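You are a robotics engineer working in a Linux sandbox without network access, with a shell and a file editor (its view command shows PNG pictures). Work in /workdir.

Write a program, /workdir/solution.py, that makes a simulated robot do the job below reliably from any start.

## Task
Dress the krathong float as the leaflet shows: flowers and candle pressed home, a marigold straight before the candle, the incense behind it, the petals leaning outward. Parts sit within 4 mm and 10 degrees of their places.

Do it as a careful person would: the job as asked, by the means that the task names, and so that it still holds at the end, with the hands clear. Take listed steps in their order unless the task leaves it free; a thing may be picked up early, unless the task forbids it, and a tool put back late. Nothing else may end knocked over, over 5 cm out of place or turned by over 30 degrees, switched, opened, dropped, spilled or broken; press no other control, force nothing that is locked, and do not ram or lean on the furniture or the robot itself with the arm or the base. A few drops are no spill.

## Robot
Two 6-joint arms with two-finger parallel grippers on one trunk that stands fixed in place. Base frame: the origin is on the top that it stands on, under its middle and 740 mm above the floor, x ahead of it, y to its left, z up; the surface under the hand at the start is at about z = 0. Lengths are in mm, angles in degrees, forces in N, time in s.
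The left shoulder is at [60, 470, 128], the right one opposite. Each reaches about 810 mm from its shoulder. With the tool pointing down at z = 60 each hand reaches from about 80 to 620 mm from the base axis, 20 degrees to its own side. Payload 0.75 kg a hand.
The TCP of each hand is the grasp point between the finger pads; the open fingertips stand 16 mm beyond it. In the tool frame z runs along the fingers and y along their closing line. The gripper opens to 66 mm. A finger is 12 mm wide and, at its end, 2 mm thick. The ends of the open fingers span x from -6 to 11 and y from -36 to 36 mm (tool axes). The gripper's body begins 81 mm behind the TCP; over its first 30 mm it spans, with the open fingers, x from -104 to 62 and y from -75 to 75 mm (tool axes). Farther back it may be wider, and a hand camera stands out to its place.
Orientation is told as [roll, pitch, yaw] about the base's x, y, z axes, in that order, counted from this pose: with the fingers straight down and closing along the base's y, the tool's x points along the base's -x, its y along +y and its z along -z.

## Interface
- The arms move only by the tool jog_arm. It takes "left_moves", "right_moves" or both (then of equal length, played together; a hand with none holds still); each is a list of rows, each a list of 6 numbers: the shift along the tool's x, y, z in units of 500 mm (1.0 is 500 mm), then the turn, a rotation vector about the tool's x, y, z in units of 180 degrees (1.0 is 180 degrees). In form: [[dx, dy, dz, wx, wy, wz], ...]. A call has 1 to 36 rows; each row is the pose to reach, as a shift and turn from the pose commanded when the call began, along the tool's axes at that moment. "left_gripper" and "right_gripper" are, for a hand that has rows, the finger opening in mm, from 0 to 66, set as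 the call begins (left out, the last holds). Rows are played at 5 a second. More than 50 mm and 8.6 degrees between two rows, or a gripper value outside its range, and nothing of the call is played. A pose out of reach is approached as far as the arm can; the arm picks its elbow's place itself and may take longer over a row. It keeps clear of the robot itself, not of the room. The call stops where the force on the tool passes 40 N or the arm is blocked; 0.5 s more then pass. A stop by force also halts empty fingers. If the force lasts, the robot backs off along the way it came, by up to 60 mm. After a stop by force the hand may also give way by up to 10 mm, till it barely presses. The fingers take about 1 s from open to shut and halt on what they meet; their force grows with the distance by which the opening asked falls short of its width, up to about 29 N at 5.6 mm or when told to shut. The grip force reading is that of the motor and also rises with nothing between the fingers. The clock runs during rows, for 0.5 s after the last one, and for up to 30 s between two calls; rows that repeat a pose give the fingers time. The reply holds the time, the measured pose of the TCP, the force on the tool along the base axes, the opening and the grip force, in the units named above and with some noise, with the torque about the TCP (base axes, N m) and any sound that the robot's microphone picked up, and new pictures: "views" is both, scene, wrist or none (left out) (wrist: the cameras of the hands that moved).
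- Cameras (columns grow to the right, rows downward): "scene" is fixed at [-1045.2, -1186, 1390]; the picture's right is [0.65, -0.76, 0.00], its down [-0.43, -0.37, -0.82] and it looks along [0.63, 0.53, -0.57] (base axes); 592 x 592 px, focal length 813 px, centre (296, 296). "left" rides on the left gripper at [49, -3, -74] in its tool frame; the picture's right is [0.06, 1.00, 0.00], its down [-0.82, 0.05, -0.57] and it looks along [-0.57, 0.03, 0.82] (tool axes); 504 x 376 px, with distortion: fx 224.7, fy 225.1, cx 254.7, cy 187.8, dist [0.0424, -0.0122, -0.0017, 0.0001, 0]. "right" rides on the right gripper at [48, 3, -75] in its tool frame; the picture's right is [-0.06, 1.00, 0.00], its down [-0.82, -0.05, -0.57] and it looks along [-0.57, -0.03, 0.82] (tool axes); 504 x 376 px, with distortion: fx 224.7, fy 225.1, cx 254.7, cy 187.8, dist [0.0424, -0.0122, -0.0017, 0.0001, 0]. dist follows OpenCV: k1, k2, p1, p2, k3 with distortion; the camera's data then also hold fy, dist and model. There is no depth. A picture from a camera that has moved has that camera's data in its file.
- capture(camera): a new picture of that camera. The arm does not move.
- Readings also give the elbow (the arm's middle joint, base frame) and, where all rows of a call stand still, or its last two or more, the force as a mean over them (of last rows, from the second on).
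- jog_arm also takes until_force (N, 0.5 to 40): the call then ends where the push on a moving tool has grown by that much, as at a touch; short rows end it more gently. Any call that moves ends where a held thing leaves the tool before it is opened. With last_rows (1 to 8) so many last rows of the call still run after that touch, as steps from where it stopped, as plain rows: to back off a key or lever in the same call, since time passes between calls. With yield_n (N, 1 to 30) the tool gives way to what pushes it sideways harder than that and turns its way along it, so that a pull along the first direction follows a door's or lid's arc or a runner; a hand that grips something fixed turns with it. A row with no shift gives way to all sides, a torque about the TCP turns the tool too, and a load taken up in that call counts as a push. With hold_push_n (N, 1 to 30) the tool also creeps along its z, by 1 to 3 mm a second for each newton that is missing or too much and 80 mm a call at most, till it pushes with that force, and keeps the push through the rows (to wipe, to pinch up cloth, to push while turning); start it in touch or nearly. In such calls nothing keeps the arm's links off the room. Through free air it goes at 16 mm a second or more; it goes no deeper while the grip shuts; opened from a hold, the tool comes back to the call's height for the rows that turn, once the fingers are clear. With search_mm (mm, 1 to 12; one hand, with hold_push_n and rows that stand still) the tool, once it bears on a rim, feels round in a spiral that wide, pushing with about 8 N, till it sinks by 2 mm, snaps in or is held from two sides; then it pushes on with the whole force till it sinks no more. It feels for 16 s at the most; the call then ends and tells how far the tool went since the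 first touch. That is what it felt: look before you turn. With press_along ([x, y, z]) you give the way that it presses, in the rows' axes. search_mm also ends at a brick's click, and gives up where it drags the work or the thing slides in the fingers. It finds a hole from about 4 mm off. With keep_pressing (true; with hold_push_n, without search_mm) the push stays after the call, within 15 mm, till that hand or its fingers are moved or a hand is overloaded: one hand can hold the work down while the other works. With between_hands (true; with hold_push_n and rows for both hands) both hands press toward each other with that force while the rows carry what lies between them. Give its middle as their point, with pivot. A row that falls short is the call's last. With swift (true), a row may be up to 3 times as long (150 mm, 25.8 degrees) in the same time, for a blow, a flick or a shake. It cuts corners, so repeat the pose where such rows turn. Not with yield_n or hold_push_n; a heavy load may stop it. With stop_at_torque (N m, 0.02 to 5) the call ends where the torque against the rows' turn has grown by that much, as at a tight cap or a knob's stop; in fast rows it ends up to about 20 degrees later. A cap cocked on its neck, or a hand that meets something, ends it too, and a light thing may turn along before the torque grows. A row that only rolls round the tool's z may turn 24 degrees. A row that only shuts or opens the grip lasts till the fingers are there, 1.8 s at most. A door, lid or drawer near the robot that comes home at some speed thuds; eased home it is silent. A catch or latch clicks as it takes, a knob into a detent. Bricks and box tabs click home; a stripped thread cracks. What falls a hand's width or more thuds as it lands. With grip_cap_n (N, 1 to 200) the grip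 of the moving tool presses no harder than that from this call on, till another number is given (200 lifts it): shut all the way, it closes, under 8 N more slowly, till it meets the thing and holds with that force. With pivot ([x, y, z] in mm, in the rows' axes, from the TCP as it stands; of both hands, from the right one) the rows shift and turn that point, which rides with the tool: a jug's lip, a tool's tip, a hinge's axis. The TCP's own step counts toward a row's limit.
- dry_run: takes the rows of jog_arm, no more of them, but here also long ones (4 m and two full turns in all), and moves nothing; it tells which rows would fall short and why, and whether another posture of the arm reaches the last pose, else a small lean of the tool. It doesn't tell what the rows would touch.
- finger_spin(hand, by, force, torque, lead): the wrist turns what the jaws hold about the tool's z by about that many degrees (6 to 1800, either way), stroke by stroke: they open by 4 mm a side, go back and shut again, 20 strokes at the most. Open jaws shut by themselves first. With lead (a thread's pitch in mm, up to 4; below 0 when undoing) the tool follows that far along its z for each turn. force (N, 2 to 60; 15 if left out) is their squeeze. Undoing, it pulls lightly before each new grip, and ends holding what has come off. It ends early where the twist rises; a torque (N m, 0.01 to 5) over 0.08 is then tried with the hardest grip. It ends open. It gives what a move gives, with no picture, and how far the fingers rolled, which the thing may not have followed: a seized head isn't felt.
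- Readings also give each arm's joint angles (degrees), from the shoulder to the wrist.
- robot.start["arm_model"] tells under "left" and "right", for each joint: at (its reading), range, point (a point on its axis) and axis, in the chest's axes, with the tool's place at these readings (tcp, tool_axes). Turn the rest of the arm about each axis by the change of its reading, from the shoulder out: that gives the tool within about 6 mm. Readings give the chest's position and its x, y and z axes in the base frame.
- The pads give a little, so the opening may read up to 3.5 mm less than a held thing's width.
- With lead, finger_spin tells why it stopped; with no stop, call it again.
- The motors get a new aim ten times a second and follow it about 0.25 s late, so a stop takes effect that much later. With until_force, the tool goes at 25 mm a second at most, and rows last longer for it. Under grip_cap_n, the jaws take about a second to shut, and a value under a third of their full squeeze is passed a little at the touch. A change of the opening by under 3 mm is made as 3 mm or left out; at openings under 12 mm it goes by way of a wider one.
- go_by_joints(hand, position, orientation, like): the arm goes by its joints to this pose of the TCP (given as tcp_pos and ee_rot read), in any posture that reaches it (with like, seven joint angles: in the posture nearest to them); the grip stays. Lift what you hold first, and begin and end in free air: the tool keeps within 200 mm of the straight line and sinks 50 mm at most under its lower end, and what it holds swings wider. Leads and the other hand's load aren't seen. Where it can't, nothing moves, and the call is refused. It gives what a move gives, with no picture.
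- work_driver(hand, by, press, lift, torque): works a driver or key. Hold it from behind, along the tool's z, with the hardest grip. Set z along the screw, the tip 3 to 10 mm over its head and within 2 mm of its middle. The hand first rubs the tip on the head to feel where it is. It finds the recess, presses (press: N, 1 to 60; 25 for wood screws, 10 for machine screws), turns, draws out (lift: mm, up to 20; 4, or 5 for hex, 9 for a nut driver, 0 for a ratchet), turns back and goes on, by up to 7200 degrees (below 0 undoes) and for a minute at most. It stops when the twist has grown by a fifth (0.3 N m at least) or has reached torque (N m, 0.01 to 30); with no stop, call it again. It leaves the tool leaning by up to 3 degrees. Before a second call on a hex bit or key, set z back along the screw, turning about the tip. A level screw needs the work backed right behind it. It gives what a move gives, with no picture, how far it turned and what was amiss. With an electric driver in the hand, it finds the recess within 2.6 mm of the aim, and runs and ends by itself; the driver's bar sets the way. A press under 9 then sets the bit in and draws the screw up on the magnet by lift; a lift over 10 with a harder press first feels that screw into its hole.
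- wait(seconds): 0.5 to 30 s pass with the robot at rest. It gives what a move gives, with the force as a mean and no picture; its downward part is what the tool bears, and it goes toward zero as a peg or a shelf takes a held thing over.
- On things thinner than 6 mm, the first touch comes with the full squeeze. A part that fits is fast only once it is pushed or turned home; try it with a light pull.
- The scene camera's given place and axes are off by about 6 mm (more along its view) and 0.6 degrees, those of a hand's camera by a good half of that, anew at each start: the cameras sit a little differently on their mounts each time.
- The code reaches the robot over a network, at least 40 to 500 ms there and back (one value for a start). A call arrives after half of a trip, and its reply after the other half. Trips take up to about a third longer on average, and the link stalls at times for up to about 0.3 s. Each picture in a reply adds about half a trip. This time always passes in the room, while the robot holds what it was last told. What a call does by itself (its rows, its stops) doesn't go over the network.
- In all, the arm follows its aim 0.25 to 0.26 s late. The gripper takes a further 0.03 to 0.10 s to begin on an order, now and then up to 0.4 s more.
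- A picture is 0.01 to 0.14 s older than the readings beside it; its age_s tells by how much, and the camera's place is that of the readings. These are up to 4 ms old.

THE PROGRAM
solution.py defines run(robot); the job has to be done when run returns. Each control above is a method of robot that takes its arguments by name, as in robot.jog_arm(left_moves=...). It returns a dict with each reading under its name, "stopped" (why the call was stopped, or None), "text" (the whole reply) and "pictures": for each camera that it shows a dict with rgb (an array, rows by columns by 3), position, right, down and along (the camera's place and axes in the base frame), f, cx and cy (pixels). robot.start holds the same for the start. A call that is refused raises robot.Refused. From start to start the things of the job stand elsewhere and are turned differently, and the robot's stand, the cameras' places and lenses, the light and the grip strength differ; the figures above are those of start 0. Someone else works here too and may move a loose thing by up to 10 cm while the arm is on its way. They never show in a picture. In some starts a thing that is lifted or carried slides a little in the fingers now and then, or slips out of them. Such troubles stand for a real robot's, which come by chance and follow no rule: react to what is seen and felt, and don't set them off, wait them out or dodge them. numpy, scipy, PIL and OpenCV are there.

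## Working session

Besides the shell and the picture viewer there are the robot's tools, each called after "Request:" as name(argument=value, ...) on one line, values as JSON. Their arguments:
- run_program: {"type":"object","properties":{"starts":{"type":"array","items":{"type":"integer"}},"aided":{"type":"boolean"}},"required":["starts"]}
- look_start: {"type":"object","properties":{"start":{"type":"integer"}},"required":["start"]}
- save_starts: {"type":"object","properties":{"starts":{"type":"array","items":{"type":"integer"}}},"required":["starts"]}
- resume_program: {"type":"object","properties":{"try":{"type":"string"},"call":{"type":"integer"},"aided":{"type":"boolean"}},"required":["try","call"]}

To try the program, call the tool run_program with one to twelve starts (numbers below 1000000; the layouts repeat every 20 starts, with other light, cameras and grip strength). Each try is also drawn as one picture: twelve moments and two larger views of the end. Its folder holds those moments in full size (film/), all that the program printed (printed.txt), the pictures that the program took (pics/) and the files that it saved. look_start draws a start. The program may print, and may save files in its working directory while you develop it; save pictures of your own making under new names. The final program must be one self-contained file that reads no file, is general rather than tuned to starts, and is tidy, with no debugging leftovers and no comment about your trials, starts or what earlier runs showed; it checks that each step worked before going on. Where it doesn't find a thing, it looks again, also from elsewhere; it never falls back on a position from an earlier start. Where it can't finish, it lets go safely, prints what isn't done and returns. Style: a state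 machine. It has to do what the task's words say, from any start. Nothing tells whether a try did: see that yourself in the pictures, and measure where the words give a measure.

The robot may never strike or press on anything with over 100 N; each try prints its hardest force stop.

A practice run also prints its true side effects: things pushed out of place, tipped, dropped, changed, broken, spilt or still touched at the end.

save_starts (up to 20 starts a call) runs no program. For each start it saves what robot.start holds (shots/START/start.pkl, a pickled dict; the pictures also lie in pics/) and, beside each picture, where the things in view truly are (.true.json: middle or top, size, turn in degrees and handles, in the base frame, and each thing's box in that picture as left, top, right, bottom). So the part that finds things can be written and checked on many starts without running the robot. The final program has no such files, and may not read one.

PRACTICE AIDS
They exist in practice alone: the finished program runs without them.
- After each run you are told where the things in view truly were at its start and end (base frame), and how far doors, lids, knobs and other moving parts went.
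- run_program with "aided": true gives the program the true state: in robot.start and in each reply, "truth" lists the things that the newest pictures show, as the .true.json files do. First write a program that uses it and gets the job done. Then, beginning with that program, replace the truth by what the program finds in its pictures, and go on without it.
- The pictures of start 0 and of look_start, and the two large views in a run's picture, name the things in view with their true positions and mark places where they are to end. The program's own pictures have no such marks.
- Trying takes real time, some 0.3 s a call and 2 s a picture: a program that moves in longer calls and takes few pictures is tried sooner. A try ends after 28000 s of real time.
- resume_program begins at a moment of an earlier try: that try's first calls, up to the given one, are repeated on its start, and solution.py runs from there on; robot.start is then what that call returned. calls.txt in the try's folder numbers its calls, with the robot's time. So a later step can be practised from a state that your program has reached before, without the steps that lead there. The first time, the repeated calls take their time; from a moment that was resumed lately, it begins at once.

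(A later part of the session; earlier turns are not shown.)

```bash
cd /workdir && cat src/a_geom.py src/b_arm.py src/d_hand.py
```

```text
"""Dress a krathong float with two arms, guided by the hand cameras."""
import copy
from dataclasses import dataclass

import cv2
import numpy as np
from scipy.optimize import least_squares
from scipy.spatial.transform import Rotation

# ---------------------------------------------------------------- geometry
# Lengths are in mm and angles in degrees. A pose is a 4 x 4 matrix.

UP = np.array([0.0, 0.0, 1.0])


def vec(*values):
    return np.array(values, float)


def length(v):
    return float(np.linalg.norm(v))


def unit(v):
    return np.asarray(v, float) / max(length(v), 1e-9)


def wrap(angle):
    return (angle + 180.0) % 360.0 - 180.0


def heading(v):
    return float(np.degrees(np.arctan2(v[1], v[0])))


def shift(x, y=None, z=None):
    pose = np.eye(4)
    pose[:3, 3] = x if y is None else (x, y, z)
    return pose


def _turn(i, j, angle):
    c, s = np.cos(np.radians(angle)), np.sin(np.radians(angle))
    pose = np.eye(4)
    pose[i, i], pose[i, j], pose[j, i], pose[j, j] = c, -s, s, c
    return pose


def rot_x(angle):
    return _turn(1, 2, angle)


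def rot_y(angle):
    return _turn(2, 0, angle)


def rot_z(angle):
    return _turn(0, 1, angle)


def rot(rotvec):
    pose = np.eye(4)
    pose[:3, :3] = cv2.Rodrigues(np.radians(np.asarray(rotvec, float)))[0]
    return pose


def rotvec_of(pose):
    return Rotation.from_matrix(pose[:3, :3]).as_rotvec(degrees=True)


def inverse(pose):
    out = np.eye(4)
    out[:3, :3] = pose[:3, :3].T
    out[:3, 3] = -pose[:3, :3].T @ pose[:3, 3]
    return out


def apply(pose, points):
    return np.asarray(points, float) @ pose[:3, :3].T + pose[:3, 3]


def nudge(pose, change, about=None):
    """The pose shifted by change[:3] and turned by change[3:], both along the outer axes."""
    about = pose[:3, 3] if about is None else about
    return shift(about + change[:3]) @ rot(change[3:]) @ shift(-about) @ pose


def difference(a, b):
    """The shift and turn that take pose b to pose a."""
    return np.r_[a[:3, 3] - b[:3, 3], rotvec_of(a @ inverse(b))]


def raised(pose, height):
    return shift(0, 0, height) @ pose


def flat(x, y, yaw):
    return shift(x, y, 0.0) @ rot_z(yaw)


def hand_pose(position, yaw, lean=0.0):
    """Fingers down with the camera looking toward yaw, leaning forward by lean."""
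    return shift(position) @ rot_z(yaw) @ rot_y(180.0 - lean)


# ---------------------------------------------------------------- the arms

UPPER_ARM, FOREARM, HAND = vec(60.0, 0.0, 300.0), 300.0, 199.7
JOINT_LOW = vec(-170, -98, 24, -165, -100, -168)
JOINT_HIGH = vec(170, 66, 160, 165, 121, 168)
STIFFNESS = np.radians(vec(43, 265, 227, 10.4, 37, 10.4))      # N m per degree
PLAY = vec(0.22, 0.7, 0.45, 0.05, 0.05, 0.35)                  # half the friction band, degrees


class Trouble(Exception):
    """A step did not work out; the text says how."""


class Arm:
    """One arm. Its poses are as the motors read them; see Hand for true ones."""

    def __init__(self, robot, side):
        self.robot, self.side = robot, side
        self.signs = vec(-1, 1, 1, -1, 1, -1) if side == "left" else np.ones(6)
        self.shoulder = robot.start["chest position"] + vec(*robot.start["arm_model"][side]["point"][1])
        self.take(robot.start)
        self.command = self.read.copy()
        self.snapped = False
        self.sag = np.zeros(6)      # what the aim of each joint has to add for it to get there
        self.load = np.zeros(6)     # where each joint's aim lies in its friction band, -1 to 1
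        self.lags = []              # by how much the joints trailed their aims after each step of a creep

    def take(self, reply):
        def reading(name):
            return np.array(reply[f"{self.side}_{name}"], float)
        roll, pitch, yaw = reading("ee_rot")
        self.read = shift(reading("tcp_pos")) @ rot_z(yaw) @ rot_y(pitch) @ rot_x(roll) @ rot_y(180)
        self.joints = reading("joint angles")[[0, 1, 3, 4, 5, 6]] * self.signs
        self.force = reading("contact_force")
        self.width = float(reading("width"))
        self.reply = reply

    def frames(self, q):
        waist = shift(self.shoulder) @ rot_z(q[0])
        upper = waist @ rot_y(q[1])
        elbow = upper @ shift(UPPER_ARM) @ rot_y(q[2])
        roll = elbow @ shift(0, 0, FOREARM) @ rot_z(q[3])
        wrist = roll @ rot_y(q[4])
        return waist, upper, elbow, roll, wrist, wrist @ shift(0, 0, HAND) @ rot_z(q[5])

    def forward(self, q):
        return self.frames(q)[-1]

    def solve(self, pose):
        """Joint angles for a pose, elbow up; the arm stretches toward one that is too far."""
        wrist = pose[:3, 3] - HAND * pose[:3, 2] - self.shoulder
        upper, offset = length(UPPER_ARM), np.arctan2(UPPER_ARM[0], UPPER_ARM[2])
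        bend = np.arccos(np.clip((wrist @ wrist - upper ** 2 - FOREARM ** 2) / (2 * upper * FOREARM), -1, 1))
        lift = np.arctan2(length(wrist[:2]), wrist[2]) - np.arctan2(FOREARM * np.sin(bend),
                                                                    upper + FOREARM * np.cos(bend))
        q = [heading(wrist), np.degrees(lift - offset), np.degrees(bend + offset)]
        m = (rot_y(-q[1] - q[2]) @ rot_z(-q[0]) @ pose)[:3, :3]
        return np.r_[q, np.degrees([np.arctan2(m[1, 2], m[0, 2]), np.arccos(np.clip(m[2, 2], -1, 1)),
                                    np.arctan2(m[2, 1], -m[2, 0])])]

    def margin(self, pose):
        """Degrees by which the pose stays inside the joints' useful ranges."""
        q = self.solve(pose)
        return float(min((q - JOINT_LOW).min(), (JOINT_HIGH - q).min(), q[4] - 15.0))

    def send(self, poses, grip=None, **options):
        """Play commanded poses as rows and keep track of the command and the joints' friction."""
        before, aim_before, self.lags = self.joints, self.solve(self.command), []
        steps = [inverse(self.command) @ pose for pose in poses]
        options[f"{self.side}_moves"] = [np.r_[s[:3, 3] / 500, rotvec_of(s) / 180].tolist() for s in steps]
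        if grip is not None:
            options[f"{self.side}_gripper"] = float(grip)
        self.take(self.robot.jog_arm(**options))
        self.snapped |= "snap" in self.reply["text"]
        if self.reply["stopped"] or "out of reach" in self.reply["text"]:
            self.command, self.load = self.read.copy(), np.zeros(6)
            raise Trouble(f"the {self.side} arm stopped: {self.reply['stopped'] or 'out of reach'}")
        self.command = poses[-1]
        slip = self.solve(self.command) - aim_before - (self.joints - before)
        self.load = np.clip(self.load + slip / PLAY, -1, 1)

    def play(self, aims, **options):
        """Command these joint angles in turn, in rows and calls of a size that the robot takes."""
        poses, last = [], self.command
        for goal in map(self.forward, aims):
            change = difference(goal, last)
            count = int(max(length(change[:3]) / 48, length(change[3:]) / 8.4)) + 1
            poses += [nudge(last, change * k / count) for k in range(1, count + 1)]
            last = goal
        while poses:
            count = 1
            while count < min(len(poses), 36) and length(difference(poses[count], self.command)[3:]) < 165:
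                count += 1
            self.send(poses[:count], **options)
            poses = poses[count:]

    def follow(self, path, touching=False, **options):
        """Pass through read poses, with each joint's aim led across its friction band."""
        q, load, aims = self.solve(self.read), self.load, []
        if not touching:
            self.sag = self.solve(self.command) - q - load * PLAY
        load = load * (np.abs([self.solve(pose) - q for pose in path]).max(axis=0) > 0.01)
        for pose in path:
            step = self.solve(pose) - q
            q, load = q + step, np.where(np.abs(step) > 0.05, np.sign(step), load)
            aims.append(q + self.sag + load * PLAY)
        self.play(aims, **options)
        self.load = load

    def bear(self, path, point, force, bias=0.0):
        """Pass through read poses while a point of the tool pushes with this force."""
        aims = []
        for pose in path:
            q = self.solve(pose)
            torques = [np.cross(apply(pose, point) - frame[:3, 3], force) @ frame[:3, axis] / 1000
                       for frame, axis in zip(self.frames(q), (2, 1, 1, 2, 1, 2))]
            aims.append(q + self.sag + torques / STIFFNESS + np.sign(torques) * PLAY * (0, 1, 0, 0, 0, 0) + bias)
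        self.play(aims)
        self.load = np.zeros(6)

    def lean_on(self, depth):
        """Aim the shoulder lower by about this much, to tell a joint that sticks from a touch."""
        reach = length((self.read[:3, 3] - self.shoulder)[:2])
        self.play([self.solve(self.command) + vec(0, np.degrees(depth / reach), 0, 0, 0, 0)] * 2)

    def relax(self):
        """Stop pushing and stay in place."""
        self.bear([self.read] * 2, np.zeros(3), np.zeros(3))

    def grip(self, opening, **options):
        self.send([self.command] * 2, grip=opening, **options)

    def straight(self, start, goal, step):
        """Poses on a straight line; the hand turns the way that its joints allow."""
        q0, q1 = self.solve(start), self.solve(goal)
        turn = max(length(difference(goal, start)[3:]), abs(q1[5] - q0[5] - q1[0] + q0[0]))
        count = int(max(length(goal[:3, 3] - start[:3, 3]) / step, turn / 7.0)) + 1
        path = []
        for t in np.arange(1, count + 1) / count:
            pose = nudge(start, difference(goal, start) * t) if turn < 20 else self.forward(q0 + (q1 - q0) * t)
            pose[:3, 3] = start[:3, 3] * (1 - t) + goal[:3, 3] * t
            path.append(pose)
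        return path


# ---------------------------------------------------------------- the hands

FINGER_EDGE = np.array([[-5.4, -1.0], [-2.6, 15.2], [7.6, 15.2], [20.4, -22.0]])     # tool x, z
FINGER = np.array([[2 + x * half, y, z] for z, half, thick in ((16, 5.5, 2), (-30, 19.5, 17))
                   for x in (-1, 1) for y in (0, thick)])
JOINT_ERROR = vec(0.8, 0.8, 3.0, 2.0, 4.0)          # usual offsets of joints 2 to 6, degrees


def camera_pose(picture):
    pose = shift(picture["position"])
    pose[:3, :3] = Rotation.from_matrix(np.transpose([picture[k] for k in ("right", "down", "along")])).as_matrix()
    return pose


def table_colour(views):
    """The commonest colour on the work area."""
    area = np.array([[x, y, 0.0] for x in range(120, 480, 8) for y in range(-420, 420, 8)])
    colours = np.vstack([sample(v.raw, p[v.shows(p) & (p[:, 1] < v.centre[1])])
                         for v in views for p in [v.project(area)]]) + 1.0
    logs = np.log(colours)
    marks = np.c_[logs[:, 1] / 0.25, (logs[:, [0, 2]] - logs[:, 1:2]) / 0.04]
    plain = marks[::7][np.abs(marks[::7, 1:]).max(axis=1) < 9]
    votes = [(np.abs(marks - mark).max(axis=1) < 1).sum() for mark in plain]
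    return np.median(colours[np.abs(marks - plain[np.argmax(votes)]).max(axis=1) < 1.5], axis=0)


class Hand(Arm):
    """An arm with its camera. It learns from pictures where its fingers truly are."""

    def __init__(self, robot, side):
        super().__init__(robot, side)
        self.mount = self.stated_mount = inverse(self.read) @ camera_pose(robot.start["pictures"][side])
        self.white = np.full(3, 160.0)
        self.offsets = np.zeros(6)      # true joint angles less the read ones
        self.model_doubt = vec(10.0, 4.0)       # of the height and the tilt
        self.trim = np.zeros(6)         # what the last picture added to the model
        self.trimmed_at = None
        self.part = None                # what it holds

    def model(self, read, offsets):
        q = self.solve(read)
        return self.forward(q + offsets) @ inverse(self.forward(q)) @ read

    def true(self, read):
        return nudge(self.model(read, self.offsets), self.trim)

    def reading_for(self, pose):
        return self.model(nudge(pose, -self.trim), -self.offsets)

    @property
    def pose(self):
        return self.true(self.read)

    def go(self, pose, step=25.0, **options):
        """Straight to a true pose."""
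        self.follow(self.straight(self.read, self.reading_for(pose), step), **options)

    def creep(self, point, goal):
        """Lower a point of the tool to a place nearly below it.

        Only the shoulder and the wrist move, since the other joints stick too much for small steps.
        The shoulder's motion shakes the wrist free, so that it trails its aim by its sag alone.
        """
        q, aim, lags = self.solve(self.read), self.solve(self.command), self.lags

        def miss(change):
            pose = self.forward(q + vec(0, change[0], 0, change[1], change[2], 0))
            return (apply(self.true(pose), point) - goal) * vec(1, 1, 0.2)
        drop, roll, pitch = least_squares(miss, vec(0.1, 0, 0), bounds=([0, -5, -4], [5, 5, 4])).x
        if lags:
            lags = lags + [aim - q]
            aim[3:5] = (q + np.mean(lags, axis=0))[3:5]
        else:
            aim += (vec(0, 1, 0, 0, 0, 0) - self.load) * PLAY
        steps = int(drop / 0.4) + 2
        self.play([aim + vec(0, drop * k / steps, 0, roll, pitch, 0) for k in range(steps + 1)])
        self.load, self.lags = vec(0, 1, 0, 0, 0, 0), lags or [self.solve(self.command) - self.solve(self.read)]
        note('creep', vec(drop, roll, pitch), 'left over', goal - apply(self.pose, point))

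    def holds(self):
        return self.part is not None and self.width > self.part.kind.widths[0]

    def look(self):
        """A view from where the hand is now."""
        picture = self.robot.capture(camera=self.side)["pictures"][self.side]
        self.read, kept = camera_pose(picture) @ inverse(self.stated_mount), 0.0
        if self.trimmed_at is not None:
            moved = difference(self.read, self.trimmed_at)
            kept = np.exp(-length(moved[:3]) / 250 - length(moved[3:]) / 60)
        self.trim, self.trimmed_at = self.trim * kept, self.read if kept else None
        view = View(picture, self.pose @ self.mount, self.white)
        view.read, view.doubt = self.read, self.model_doubt * np.sqrt(1.02 - kept ** 2)
        view.cover = [apply(self.pose, (FINGER + vec(0, self.width / 2, 0)) * vec(1, side, 1)) for side in (-1, 1)]
        if self.part:
            view.cover += [apply(self.part.pose, body) for body in (self.part.kind.body, self.part.kind.stem)]
        note(view)
        return view

    def level(self, view, pose):
        """Take the height and tilt at which a flat thing appears as the hand's own error."""
        tcp = self.pose[:3, 3]
        tilt = np.r_[np.zeros(3), np.degrees(np.cross(pose[:3, 2], UP))]
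        pose = nudge(pose, tilt, tcp)
        self.trim, self.trimmed_at = self.trim + tilt - np.r_[0, 0, pose[2, 3], 0, 0, 0], self.read
        moved = self.pose @ self.mount @ inverse(view.pose)
        view.pose, view.cover = moved @ view.pose, [apply(moved, body) for body in view.cover]
        return flat(pose[0, 3], pose[1, 3], heading(pose[:, 0]))

    def find_fingers(self, views):
        """Find the camera's place on the hand from the outline of the open fingertips."""
        view = copy.copy(views[0])
        view.pose, view.raw = self.mount, np.max([v.raw for v in views], axis=0)
        view.paint(self.white)

        def match(pose, reach):
            rows = []
            for side in (-0.5, 0.5):
                edge = np.insert(FINGER_EDGE, 1, side * self.width, axis=1)
                points, normals = silhouette(view, apply(pose, edge), 2.0)
                tip = apply(inverse(pose), points)[:, 2] > 0
                rows.append(trace(view, points[tip], normals[tip], "black", reach))
            return np.vstack(rows)
        fit = Fit(view, np.eye(4), match, vec(6, 3, 6, 0.1, 0.1, 0.2), (20, 10, 4, 2), shift(self.mount[:3, 3]))
        if fit.count < 40:
            raise Trouble("the fingertips do not show clearly")
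        self.mount = inverse(fit.pose) @ self.mount

    def calibrate(self, views):
        """Find the joint offsets that put the table level and at zero in all these levelled views."""
        def errors(offsets):
            found = []
            for view in views:
                error = self.model(view.read, np.r_[0, offsets]) @ self.mount @ inverse(view.pose)
                found += [apply(error, view.pose[:3, 3])[2] - view.pose[2, 3], *np.degrees(error[:2, 2]) / 0.3]
            return np.r_[found, offsets / JOINT_ERROR]
        self.offsets = np.r_[0, least_squares(errors, self.offsets[1:]).x]
        self.model_doubt, self.trim, self.trimmed_at = vec(2.0, 0.7), np.zeros(6), None
```

```bash
cd /workdir && cat src/e_parts.py src/f_things.py
```

```text
# ---------------------------------------------------------------- the parts
# A part's origin is the point of its pin or tab, with z up; a petal leans toward its x.

BLADE = shift(0, 0, 18) @ rot_y(10.5)
BLADE_OUTLINE = ((0, 26), (10, 26), (20, 26), (32, 22), (44, 18), (55.5, 9.5), (67, 1))     # height, half width


def ring(radius, height, count=12):
    angles = np.arange(count) * 2 * np.pi / count
    return np.c_[radius * np.cos(angles), radius * np.sin(angles), np.full(count, height)]


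def box(half_x, half_y, low, high):
    return np.array([[x, y, z] for x in (-half_x, half_x) for y in (-half_y, half_y) for z in (low, high)], float)


def rod(radius, low, high):
    return np.vstack([ring(radius, z) for z in np.linspace(low, high, int((high - low) / 5) + 2)])


def pompom(radius, half_height, middle, squareness):
    """A flower head: something between a ball and a cube."""
    sphere = np.vstack([ring(np.cos(a), np.sin(a), 24) for a in np.radians(np.arange(-80, 81, 20))])
    sphere /= np.linalg.norm(sphere, squareness, axis=1, keepdims=True)
    return sphere * vec(radius, radius, half_height) + vec(0, 0, middle)


def blade():
    return apply(BLADE, [[x, y * width, z] for z, width in BLADE_OUTLINE
                         for x in (-2, 2.3) for y in (-1, -0.5, 0, 0.5, 1)])


def grips(yaws, reach, *choices, frame=np.eye(4)):
    """Tolls and tool poses for a part: each choice is a height on it and a lean, the best one first.

    The part lies this far along the fingers.
    """
    return [(0.3 * rank, frame @ hand_pose(height * UP, yaw, lean) @ shift(-1, 0, -reach))
            for rank, (height, lean) in enumerate(choices) for yaw in yaws]


@dataclass
class Kind:
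    name: str
    side: str               # the hand that sets it
    colour: str
    body: np.ndarray        # points all over what shows of it when it stands
    stem: np.ndarray        # and over its pin or tab
    depth: float            # how deep it stands in its rack and in the slice
    snaps: bool
    grips: list             # tolls and tool poses in which to take it when it stands
    opening: float          # to go round it and to let it go
    shut: float             # the opening asked to hold it; flowers would be crushed by less
    squeeze: float          # the grip's greatest force
    widths: tuple           # the least and the greatest opening that reads when it is held
    pin: tuple = ()         # where its pin shows above the point, its radius, and the colour weights that find it


SQUARE, ROUND = range(0, 360, 90), range(0, 360, 12)
KINDS = {kind.name: kind for kind in (
    Kind("marigold", "right", "orange", pompom(15.9, 11.4, 32.4, 3.0), rod(1.4, 0, 21), 20, True,
         grips(SQUARE, 9, (33, 35)), 42, 21, 20, (21.8, 36), (9, 1.4, (0, -1, 0))),
    Kind("amaranth", "right", "purple", pompom(11.1, 11.0, 31.3, 2.7), rod(1.4, 0, 21), 20, True,
         grips(SQUARE, 9.5, (32, 35)), 30, 13.8, 14, (14.4, 26), (11, 1.4, (0, -1, 0))),
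    Kind("candle", "right", "yellow", rod(6.8, 20.2, 90), rod(1.8, 0, 20), 20, True,
         grips(ROUND, 2, (68, 32)), 26, 0, 20, (9, 16), (10, 1.8, (0, -1, 0))),
    Kind("incense", "right", "wood", rod(2.45, 45, 140), rod(1.5, 0, 45), 22, False,
         grips(ROUND, 3, (88, 28), (106, 22), (131, 14)), 15, 0, 28, (1.8, 7), (30, 1.5, (1, -1, 0))),
    Kind("petal", "left", "green", blade(), box(1.3, 10, 0, 18), 18, False,
         grips((-90, 90), 0, (44, 0), (44, 12), (44, 24), (44, -12), frame=BLADE @ shift(0.45, 0, 0)),
         26, 0, 20, (2.5, 9)))}


class Part:
    """A part on a pin, placed relative to whatever holds it: a rack, a hand, the slice or the table."""

    spread = vec(2, 0.8, 0.7, 1.5, 2.5, 0.5)        # how far it may have moved in the fingers

    def __init__(self, kind, holder, local):
        self.kind, self.holder, self.local = KINDS[kind], holder, local
        self.rack, self.place = holder, local       # where it belongs until it is set
        self.gripped = None     # how it sat in the hand when that was last sure
        self.doubts = 0         # how often it was not found in its place
        self.tried = []         # the grips that have been tried on it

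    @property
    def pose(self):
        return self.holder.pose @ self.local

    def backed(self, grip, distance):
        """A tool pose on the part, drawn back along the part's length."""
        return shift(self.pose[:3, 2] * distance) @ grip

    def hover(self, grip):
        """Where the hand stops to look before it goes to a grip, with the fingertips above the part."""
        extra = max(self.kind.body[:, 2].max() - grip[2, 3] - 27, 0) * bool(self.kind.pin)
        return self.backed(shift(unit((self.pose @ grip)[:3, 0] * vec(1, 1, 0)) * extra / 2) @ self.pose @ grip, 55 + extra)

    def squared(self, local):
        """The turn by which closing fingers lay the part in their middle plane."""
        return np.cross(local[:3, 2], unit(local[:3, 2] * vec(1, 0, 1)))

    def taken_by(self, hand, spot):
        """Pass into a hand whose fingers meet at this spot."""
        local = inverse(hand.pose) @ self.pose
        spot = apply(local, spot)
        self.holder, self.local = hand, nudge(local, np.r_[0, -spot[1], 0, np.degrees(self.squared(local))], spot)
        self.gripped = self.local
        return self

    def match(self, view, pose, reach):
        return weighted(trace(view, *silhouette(view, apply(pose, self.kind.body), 3.0), self.kind.colour, reach), 0.12)

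    def shown(self, view):
        """The share of the part that has its colour in the view, of what the fingers leave to see."""
        body = self.kind.body
        points = apply(self.pose, 0.75 * body + 0.25 * body.mean(axis=0))
        free = view.shows(view.project(points)) * (1 - view.share("black", points))
        return float((view.share(self.kind.colour, points) * free).sum() / max(free.sum(), 5))

    def axes(self, view):
        """The axes along which spread is told."""
        return rot_z(heading(view.pose[:, 2]))

    def match_held(self, view, pose, reach):
        return self.match(view, pose, reach)

    def ends(self, view, pose):
        """Rows like those of trace for the marks that tell where the part's point is, or None."""
        point = trace_pin(view, pose, *self.kind.pin)
        return None if point is None else pin_down(np.zeros((1, 3)), [point], 6.0)

    def track_in_hand(self, view):
        """Find how the part sits between the fingers, starting from how it was gripped."""
        hand = self.holder
        frame = shift(hand.pose[:3, 3]) @ self.axes(view)
        fit = Fit(view, self.pose, lambda pose, reach: self.match_held(view, pose, reach), self.spread, (14, 6, 3), frame)
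        ends = self.ends(view, fit.pose)
        if ends is not None:
            def match(pose, reach):
                return np.vstack([self.match_held(view, pose, reach), np.c_[apply(pose, ends[:, :3]), ends[:, 3:]]])
            fit = Fit(view, hand.pose @ self.gripped, match, self.spread, (20, 6, 3), frame)
        note('in hand', fit.change, fit.count, len(fit.misses), ends is not None and fit.misses[-len(ends):])
        self.local = inverse(hand.pose) @ fit.pose
        return ends is not None


class Petal(Part):
    """A petal is held by its faces, so the hand's camera sees only the strip of its near edge."""

    spread = vec(0.4, 1.2, 2.5, 3.0, 0.8, 0.6)
    votes = 0       # for the side to which a loose petal is taken to bend

    def claim(self, views, place):
        """How well the petal is accounted for elsewhere than lying at this place."""
        if self.holder is not self.rack or self.doubts > 1:
            return 0.0
        return min(self.shown(view) for view in views) + min(length((self.pose[:3, 3] - place)[:2]), 60) / 100

    def locate(self, view, spread, width=52.0):
        """Find a petal, squeezed to this width and bent either way, by its outline; tell whether that fits."""
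        bodies = [body * vec(1, width / 52, 1) for body in (self.kind.body, self.kind.stem)]
        points, steps = apply(self.pose, np.vstack(bodies)), np.linspace(-2, 2, 9) * spread[1]
        moves = sorted((view.pose[:3, :3] @ vec(x, y, 0) for x in steps for y in steps), key=length)
        guess = shift(max(moves, key=lambda move: view.share("green", points + move).mean() - length(move) / 300))
        guess = guess @ self.pose

        def match(pose, reach):
            return weighted(np.vstack([trace(view, *silhouette(view, apply(pose, body), 3.0), "green", reach, "other")
                                       for body in bodies]), 0.3)
        fits = [Fit(view, pose, match, spread, (16, 8, 4, 2), guess @ BLADE @ shift(0, 0, 25))
                for pose in (guess, guess @ BLADE @ rot_z(180) @ inverse(BLADE))]
        expected = len(silhouette(view, apply(guess, bodies[0]), 3.0)[0])
        note('locate', [fit.count for fit in fits], expected, self.votes, (guess - self.pose)[:3, 3], fits[0].change)
        if max(fit.count for fit in fits) < 0.6 * expected:
            return False
        self.votes += fits[0].count - fits[1].count
        self.local, self.votes = inverse(self.holder.pose) @ fits[self.votes < 0].pose, abs(self.votes)
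        return True

    def backed(self, grip, distance):
        return shift((self.pose @ BLADE)[:3, 2] * distance) @ grip

    def squared(self, local):
        face = (local @ BLADE)[:3, 0]
        return np.cross(face, vec(0, np.sign(face[1]), 0))

    def axes(self, view):
        return shift(-(self.pose @ BLADE)[:3, 3]) @ self.pose @ BLADE

    def edge(self, view, pose, *corners):
        """Corners of the outline on the camera's side, in the part's frame."""
        near = np.sign(apply(inverse(pose), view.pose[:3, 3])[1])
        return apply(BLADE, [[0, near * BLADE_OUTLINE[k][1], BLADE_OUTLINE[k][0]] for k in corners])

    def match_held(self, view, pose, reach):
        low, high = apply(pose, self.edge(view, pose, 2, 4))
        middle, rows = low + (high - low) * np.linspace(0.08, 0.62, 14)[:, None], []
        across = unit(view.project(high) - view.project(low))[::-1] * vec(1, -1)
        for face in np.outer((-2, 2), (pose @ BLADE)[:3, 0]):
            outward = np.sign(across @ (view.project(low + face) - view.project(low)))
            rows.append(trace_rise(view, middle + face, outward * across, min(reach, 6) / 2 + 0.5))
        return weighted(np.vstack(rows), 0.5)

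    def ends(self, view, pose):
        """The strip ends at the apex; at its other end it turns pale between the widest point and the base."""
        points = self.edge(view, pose, 0, 2, 6)
        points[2, 1] *= -1
        base, widest, apex = view.project(apply(pose, points))
        down = unit(widest - apex)
        lower, upper = colour_steps(view, widest, down, 16, 26), colour_steps(view, apex, -down, 28, 22)
        if not lower or not upper:
            return None
        rows = [[*points[1], *down, *(widest + lower[0] * down), 5.0], [*points[2], *down, *(apex - upper[0] * down), 2.0]]
        if len(lower) > 1 and lower[1] - lower[0] < 16:
            rows.append([*points[0], *down, *(widest + lower[1] * down), 2.5])
        return np.array(rows)


# ---------------------------------------------------------------- the slice and the racks

SLICE_RADIUS, SLICE_TOP, RACK_TOP = 89.0, 36.0, 26.0
HEAD_WEIGHT, RIM_WEIGHT, SLOT_WEIGHT, HOLE_WEIGHT = 0.02, 0.15, 0.4, 10.0
GRID_STEP, GRID_CORNER, GRID_SIZE = 3.0, vec(-30.0, -620.0), (230, 420)


def plan_view(views, score, height):
    """The views' scores laid out on a level plane, as seen from above."""
    cells = np.stack(np.meshgrid(*map(np.arange, GRID_SIZE), indexing="ij"), -1) * GRID_STEP + GRID_CORNER
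    points = np.dstack([cells, np.full(GRID_SIZE, height)])
    total, seen = np.zeros(GRID_SIZE, np.float32), np.zeros(GRID_SIZE, np.float32)
    for view in views:
        pixels = view.project(points).astype(np.float32)
        steep = (view.pose[2, 3] - height) / np.linalg.norm(points - view.pose[:3, 3], axis=2)
        weight = view.shows(pixels) * ramp(steep, 0.3, 0.8) * cv2.remap(1 - view.mask("black"), pixels, None, 1)
        total += weight * cv2.remap(score(view), pixels, None, 1)
        seen += weight
    return total / np.maximum(seen, 0.5)


class Thing:
    """Something loose that stands flat on the table."""

    pose, neighbours = None, ()
    margins, least = (8, 26), 0.15      # the band round it that should not have its colours, and the score to beat

    def covers(self, point):
        return self.pose is not None and self.distance(apply(inverse(self.pose), point)) < 0

    def candidates(self, views, count=3):
        """The poses at which the thing's footprint best covers its colours."""
        chart = plan_view(views, self.score, self.top)
        cells = (np.stack(np.mgrid[-55:56, -55:56], -1) * GRID_STEP).reshape(-1, 2)
        scores = []
        for yaw in self.yaws:
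            gap = self.distance(apply(rot_z(-yaw), np.c_[cells, np.zeros(len(cells))])).reshape(111, 111)
            stamp = (gap < -2) - 0.7 * ((gap > self.margins[0]) & (gap < self.margins[1]))
            scores.append(cv2.filter2D(chart, -1, stamp / (gap < -2).sum(), borderType=cv2.BORDER_CONSTANT))
        best, yaws = np.max(scores, axis=0), np.argmax(scores, axis=0)
        for _ in range(count):
            cell = np.unravel_index(best.argmax(), best.shape)
            if best[cell] > self.least:
                yield flat(*(GRID_CORNER + GRID_STEP * vec(*cell)), self.yaws[yaws[cell]])
            cv2.circle(best, (int(cell[1]), int(cell[0])), 12, -9.0, -1)

    def fit(self, hand, view, guess, slack, reaches, match=None):
        spread = vec(slack, slack, view.doubt[0], view.doubt[1], view.doubt[1], slack / 2)
        return Fit(view, guess, lambda pose, reach: (match or self.match)(view, pose, reach), spread, reaches,
                   shift(hand.true(view.read)[:3, 3]))

    def track(self, hand, view):
        """Find the thing in a new view, where it was or wherever it has been moved to."""
        if self.pose is not None:
            for slack, reaches in ((3.0, (6, 3, 2)), (8.0, (20, 10, 4, 2))):
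                if self.accept(hand, view, self.fit(hand, view, self.pose, slack, reaches)):
                    return True
        for guess in self.candidates([view]):
            if self.accept(hand, view, self.fit(hand, view, self.refine(hand, view, guess), 10.0, (12, 6, 3, 2))):
                return True
        return False

    def refine(self, hand, view, guess):
        return guess

    def accept(self, hand, view, fit):
        if not self.agrees(view, fit) or any(other.covers(fit.pose[:3, 3]) for other in self.neighbours):
            return False
        self.pose = hand.level(view, fit.pose)
        note(self.name, self.pose[:2, 3], round(heading(self.pose[:, 0]), 1), 'trim', hand.trim[2:5], 'n', fit.count, 'doubt', fit.doubt.round(2).tolist())
        return True


class Seat:
    """A hole or slot in the slice; its x points outward, and it takes one kind of part."""

    def __init__(self, kind, pose):
        self.kind, self.pose, self.part = kind, raised(pose, SLICE_TOP), None
        mouth = box(1.7, 10.55, 0, 0)[[0, 2, 6, 4]] if kind == "petal" else ring(2.32, 0)
        self.mouth, self.home = apply(self.pose, mouth), self.pose @ shift(0, 0, -KINDS[kind].depth)


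class Slice(Thing):
    """The banana trunk slice. The candle's front is toward its -y."""

    name, top, yaws = "slice", SLICE_TOP, [0.0]
    surface = np.vstack([ring(radius, SLICE_TOP, int(0.8 * radius)) for radius in np.arange(9.0, 90.0, 8.0)]
                        + [ring(SLICE_RADIUS, height, 60) for height in (12, 24)])

    def __init__(self):
        self.seats = [Seat(("marigold", "amaranth")[k % 2], rot_z(45 * k) @ shift(53, 0, 0)) for k in range(8)]
        self.seats += [Seat("candle", shift(0, -13, 0))]
        self.seats += [Seat("incense", shift(x, y, 0)) for x, y in ((18, 12), (0, 19), (-18, 12))]
        self.seats += [Seat("petal", rot_z(22.5 + 45 * k) @ shift(79, 0, 0)) for k in range(8)]

    def distance(self, points):
        return np.linalg.norm(points[..., :2], axis=-1) - SLICE_RADIUS

    def score(self, view):
        cream = view.mask("cream")
        return cream - 0.6 * view.mask("cloth") * (1 - cream) - view.mask("wood")

    def parts(self):
        return [seat.part for seat in self.seats if seat.part]

    def free(self, view, pose):
        """A mask of what shows past the hand and the parts that stand in the slice."""
        return view.free_of([apply(pose @ part.local, part.kind.body) for part in self.parts()])

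    def rim(self, view, pose, free):
        points, normals = silhouette(view, apply(pose, ring(SLICE_RADIUS - 2.5, SLICE_TOP, 90)), 5)
        shown = view.in_sight(points, free)
        return points[shown], normals[shown]

    def slot_edges(self, view, pose, free):
        edges = [np.hstack(silhouette(view, apply(pose, seat.mouth), 2.0)) for seat in self.seats
                 if seat.kind == "petal" and not seat.part and view.shows(view.project(apply(pose, seat.mouth))).any()]
        edges = np.vstack(edges + [np.zeros((0, 5))])
        edges = edges[view.in_sight(edges[:, :3], free)]
        return edges[:, :3], -edges[:, 3:]

    def match_rim(self, view, pose, reach):
        return weighted(trace_shade(view, *self.rim(view, pose, self.free(view, pose)), reach, (-9, -0.08)), RIM_WEIGHT)

    def match_holes(self, view, pose, reach):
        points, pixels, spots = [], [], view.spots()
        for seat in self.seats if len(spots) else []:
            mouth = view.project(apply(pose, seat.mouth))
            if seat.part or seat.kind == "petal" or not view.shows(mouth).all():
                continue
            middle, area = (pose @ seat.pose)[:3, 3], cv2.contourArea(mouth.astype(np.float32))
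            misses = np.linalg.norm(spots[:, :2] - view.project(middle), axis=1)
            misses[np.abs(spots[:, 2] - area) > 0.3 * area + 5] = np.inf
            if misses.min() < reach:
                points.append(middle)
                pixels.append(spots[misses.argmin(), :2])
        return pin_down(np.reshape(points, (-1, 3)), np.reshape(pixels, (-1, 2)), HOLE_WEIGHT)

    def match(self, view, pose, reach):
        slots = trace_shade(view, *self.slot_edges(view, pose, self.free(view, pose)), reach, (-0.3, 0.3))
        heads = [weighted(part.match(view, pose @ part.local, max(reach, 4)), HEAD_WEIGHT)
                 for part in self.parts() if part.kind.snaps]
        return np.vstack([self.match_holes(view, pose, reach), self.match_rim(view, pose, reach),
                          weighted(slots, SLOT_WEIGHT)] + heads)

    def refine(self, hand, view, guess):
        """Centre a rough pose by the rim, then turn it until holes and parts are where they show."""
        guess = self.fit(hand, view, guess, 15.0, (25, 12, 6, 3), self.match_rim).pose
        spots = view.spots()[:, :2]
        holes = np.array([seat.pose[:3, 3] for seat in self.seats if not seat.part]).reshape(-1, 3)
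        heads = [(part.kind.colour, apply(part.local, part.kind.body.mean(axis=0))) for part in self.parts()]
        scale = view.focal / length(guess[:3, 3] - view.pose[:3, 3])

        def merit(pose):
            gaps = np.linalg.norm(view.project(apply(pose, holes))[:, None] - spots, axis=2) / scale
            as_before = self.pose is not None and length(difference(pose, self.pose)[3:]) < 20
            return (np.exp(-(gaps.min(axis=1, initial=99) / 4) ** 2).sum() + 0.4 * as_before
                    + 0.5 * sum(view.share(colour, apply(pose, head)) for colour, head in heads))
        return max((guess @ rot_z(yaw) for yaw in range(0, 360, 2)), key=merit)

    def agrees(self, view, fit):
        """The rim and the open holes and slots are where the fit expects to see them."""
        heads, rim, slots, holes = (((fit.rows[:, 7] == weight) & (np.abs(fit.misses) < 1.3)).sum()
                                    for weight in (HEAD_WEIGHT, RIM_WEIGHT, SLOT_WEIGHT, HOLE_WEIGHT))
        free = self.free(view, fit.pose)
        points, normals = self.rim(view, fit.pose, free)
        bare = (sample(view.mask("pale"), view.project(points) - 3 * normals) > 0.5).sum()
        middles = apply(fit.pose, [seat.pose[:3, 3] for seat in self.seats])
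        wanted = view.in_sight(middles, cv2.erode(free, np.ones((5, 5), np.uint8))) & [not s.part for s in self.seats]
        around = sample(cv2.dilate(view.bright, np.ones((11, 11), np.uint8)), view.project(middles))
        faintest = 0.72 + 0.18 * ramp(np.linalg.norm(middles - view.pose[:3, 3], axis=1), 150, 260)
        dark = sample(cv2.erode(view.bright, np.ones((5, 5), np.uint8)), view.project(middles)) < faintest * around
        note('agree', heads, rim, bare, slots, holes // 2, wanted.sum(), (wanted & ~dark).sum())
        return (rim >= 0.45 * bare and heads / 2 + rim + slots + 5 * holes >= 30
                and (wanted & ~dark).sum() <= wanted.sum() // 6)


class Rack(Thing):
    """A wooden block with parts standing in it."""

    top, yaws = RACK_TOP, np.arange(-90.0, 90.0, 6.0)

    def __init__(self, name, half, places):
        self.name, self.half = name, vec(*half)
        self.surface = np.array([[x, y, RACK_TOP] for x in np.linspace(-half[0], half[0], half[0] // 5 + 1)
                                 for y in np.linspace(-half[1], half[1], half[1] // 5 + 1)])
        self.parts = [(Petal if kind == "petal" else Part)(kind, self, raised(place, RACK_TOP - KINDS[kind].depth))
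                      for kind, place in places]

    def distance(self, points):
        return (np.abs(points[..., :2]) - self.half).max(axis=-1)

    def score(self, view):
        own = {part.kind.colour for part in self.parts}
        return view.mask("wood") - view.mask("cloth") + sum(view.mask(colour) * (1 if colour in own else -2)
                                                            for colour in ("orange", "purple", "green"))

    def outline(self, view, pose):
        points, normals = silhouette(view, apply(pose, box(*self.half, 0, RACK_TOP)))
        straight = (np.abs(apply(inverse(pose), points)[:, :2]) - self.half).min(axis=1) < -6
        return points[straight], normals[straight]

    def match(self, view, pose, reach):
        edges = weighted(trace(view, *self.outline(view, pose), "wood", reach, "cloth"), 0.5)
        return np.vstack([edges] + [part.match(view, pose @ part.local, reach) for part in self.parts
                                    if part.holder is self and self.pose is not None and reach < 25])

    def refine(self, hand, view, guess):
        """Fit a rough pose by the edges and take the way round in which the parts show best."""
        guess = self.fit(hand, view, guess, 15.0, (25, 12, 6, 3)).pose
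        return max((guess, guess @ rot_z(180)), key=lambda pose: self.parts_shown(view, pose))

    def parts_shown(self, view, pose):
        return sum(view.share(part.kind.colour, apply(pose @ part.local, part.kind.body)).mean()
                   for part in self.parts if part.holder is self and part.kind.name != "incense")

    def rise(self, view, point):
        """How far this point of the rack is surely off the table."""
        fit = Fit(view, self.pose, lambda pose, reach: self.match(view, pose, reach), vec(3, 3, 10, 4, 4, 2),
                  (20, 10, 4, 2), shift(point))
        note('rise', fit.change, fit.doubt, fit.count)
        return fit.change[2] - 2 * fit.doubt[2]

    def agrees(self, view, fit):
        """The edges fit in both directions, and no bare table shows inside them."""
        points, normals = self.outline(view, fit.pose)
        bare = (sample(view.mask("cloth"), view.project(points) - 4 * normals) > 0.5).sum()
        misses = np.abs(fit.misses[fit.rows[:, 7] == 0.5])
        count = (misses < 1.5).sum()
        note('agree', count, len(misses), bare, fit.count, len(fit.misses))
        return count >= 15 and bare <= 0.1 * count and count > 0.7 * len(misses)


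class Level(Thing):
    """A height at which a petal may lie flat. It also holds loose parts, in the base frame."""

    pose, yaws, margins, least = np.eye(4), np.arange(0.0, 360.0, 10.0), (3, 8), 0.8

    def __init__(self, height):
        self.top = height + 2.6

    def distance(self, points):
        half = np.interp(points[..., 0] + 25, *np.transpose(((-18, 10), (-0.1, 10)) + BLADE_OUTLINE))
        return np.maximum(np.abs(points[..., 1]) - half, np.abs(points[..., 0]) - 42.5)

    def score(self, view):
        return view.mask("green")

    def petal_at(self, place):
        return raised(place, self.top) @ shift(-25, 0, 0) @ rot_y(90) @ inverse(BLADE)


def make_racks():
    flowers = [(kind, shift(x, y, 0)) for kind, y in (("marigold", 27.5), ("amaranth", -27.5))
               for x in (-82.5, -27.5, 27.5, 82.5)]
    sticks = [("incense" if x > -75 else "candle", shift(x, 0, 0)) for x in (-75, -25, 25, 75)]
    petals = [("petal", flat(x + 1, y, 180) @ rot_y(3)) for x in (-87, -29, 29, 87) for y in (-45, 45)]
    return (Rack("flower rack", (105, 50), flowers), Rack("stick rack", (100, 30), sticks),
            Rack("petal rack", (105, 75), petals))
```

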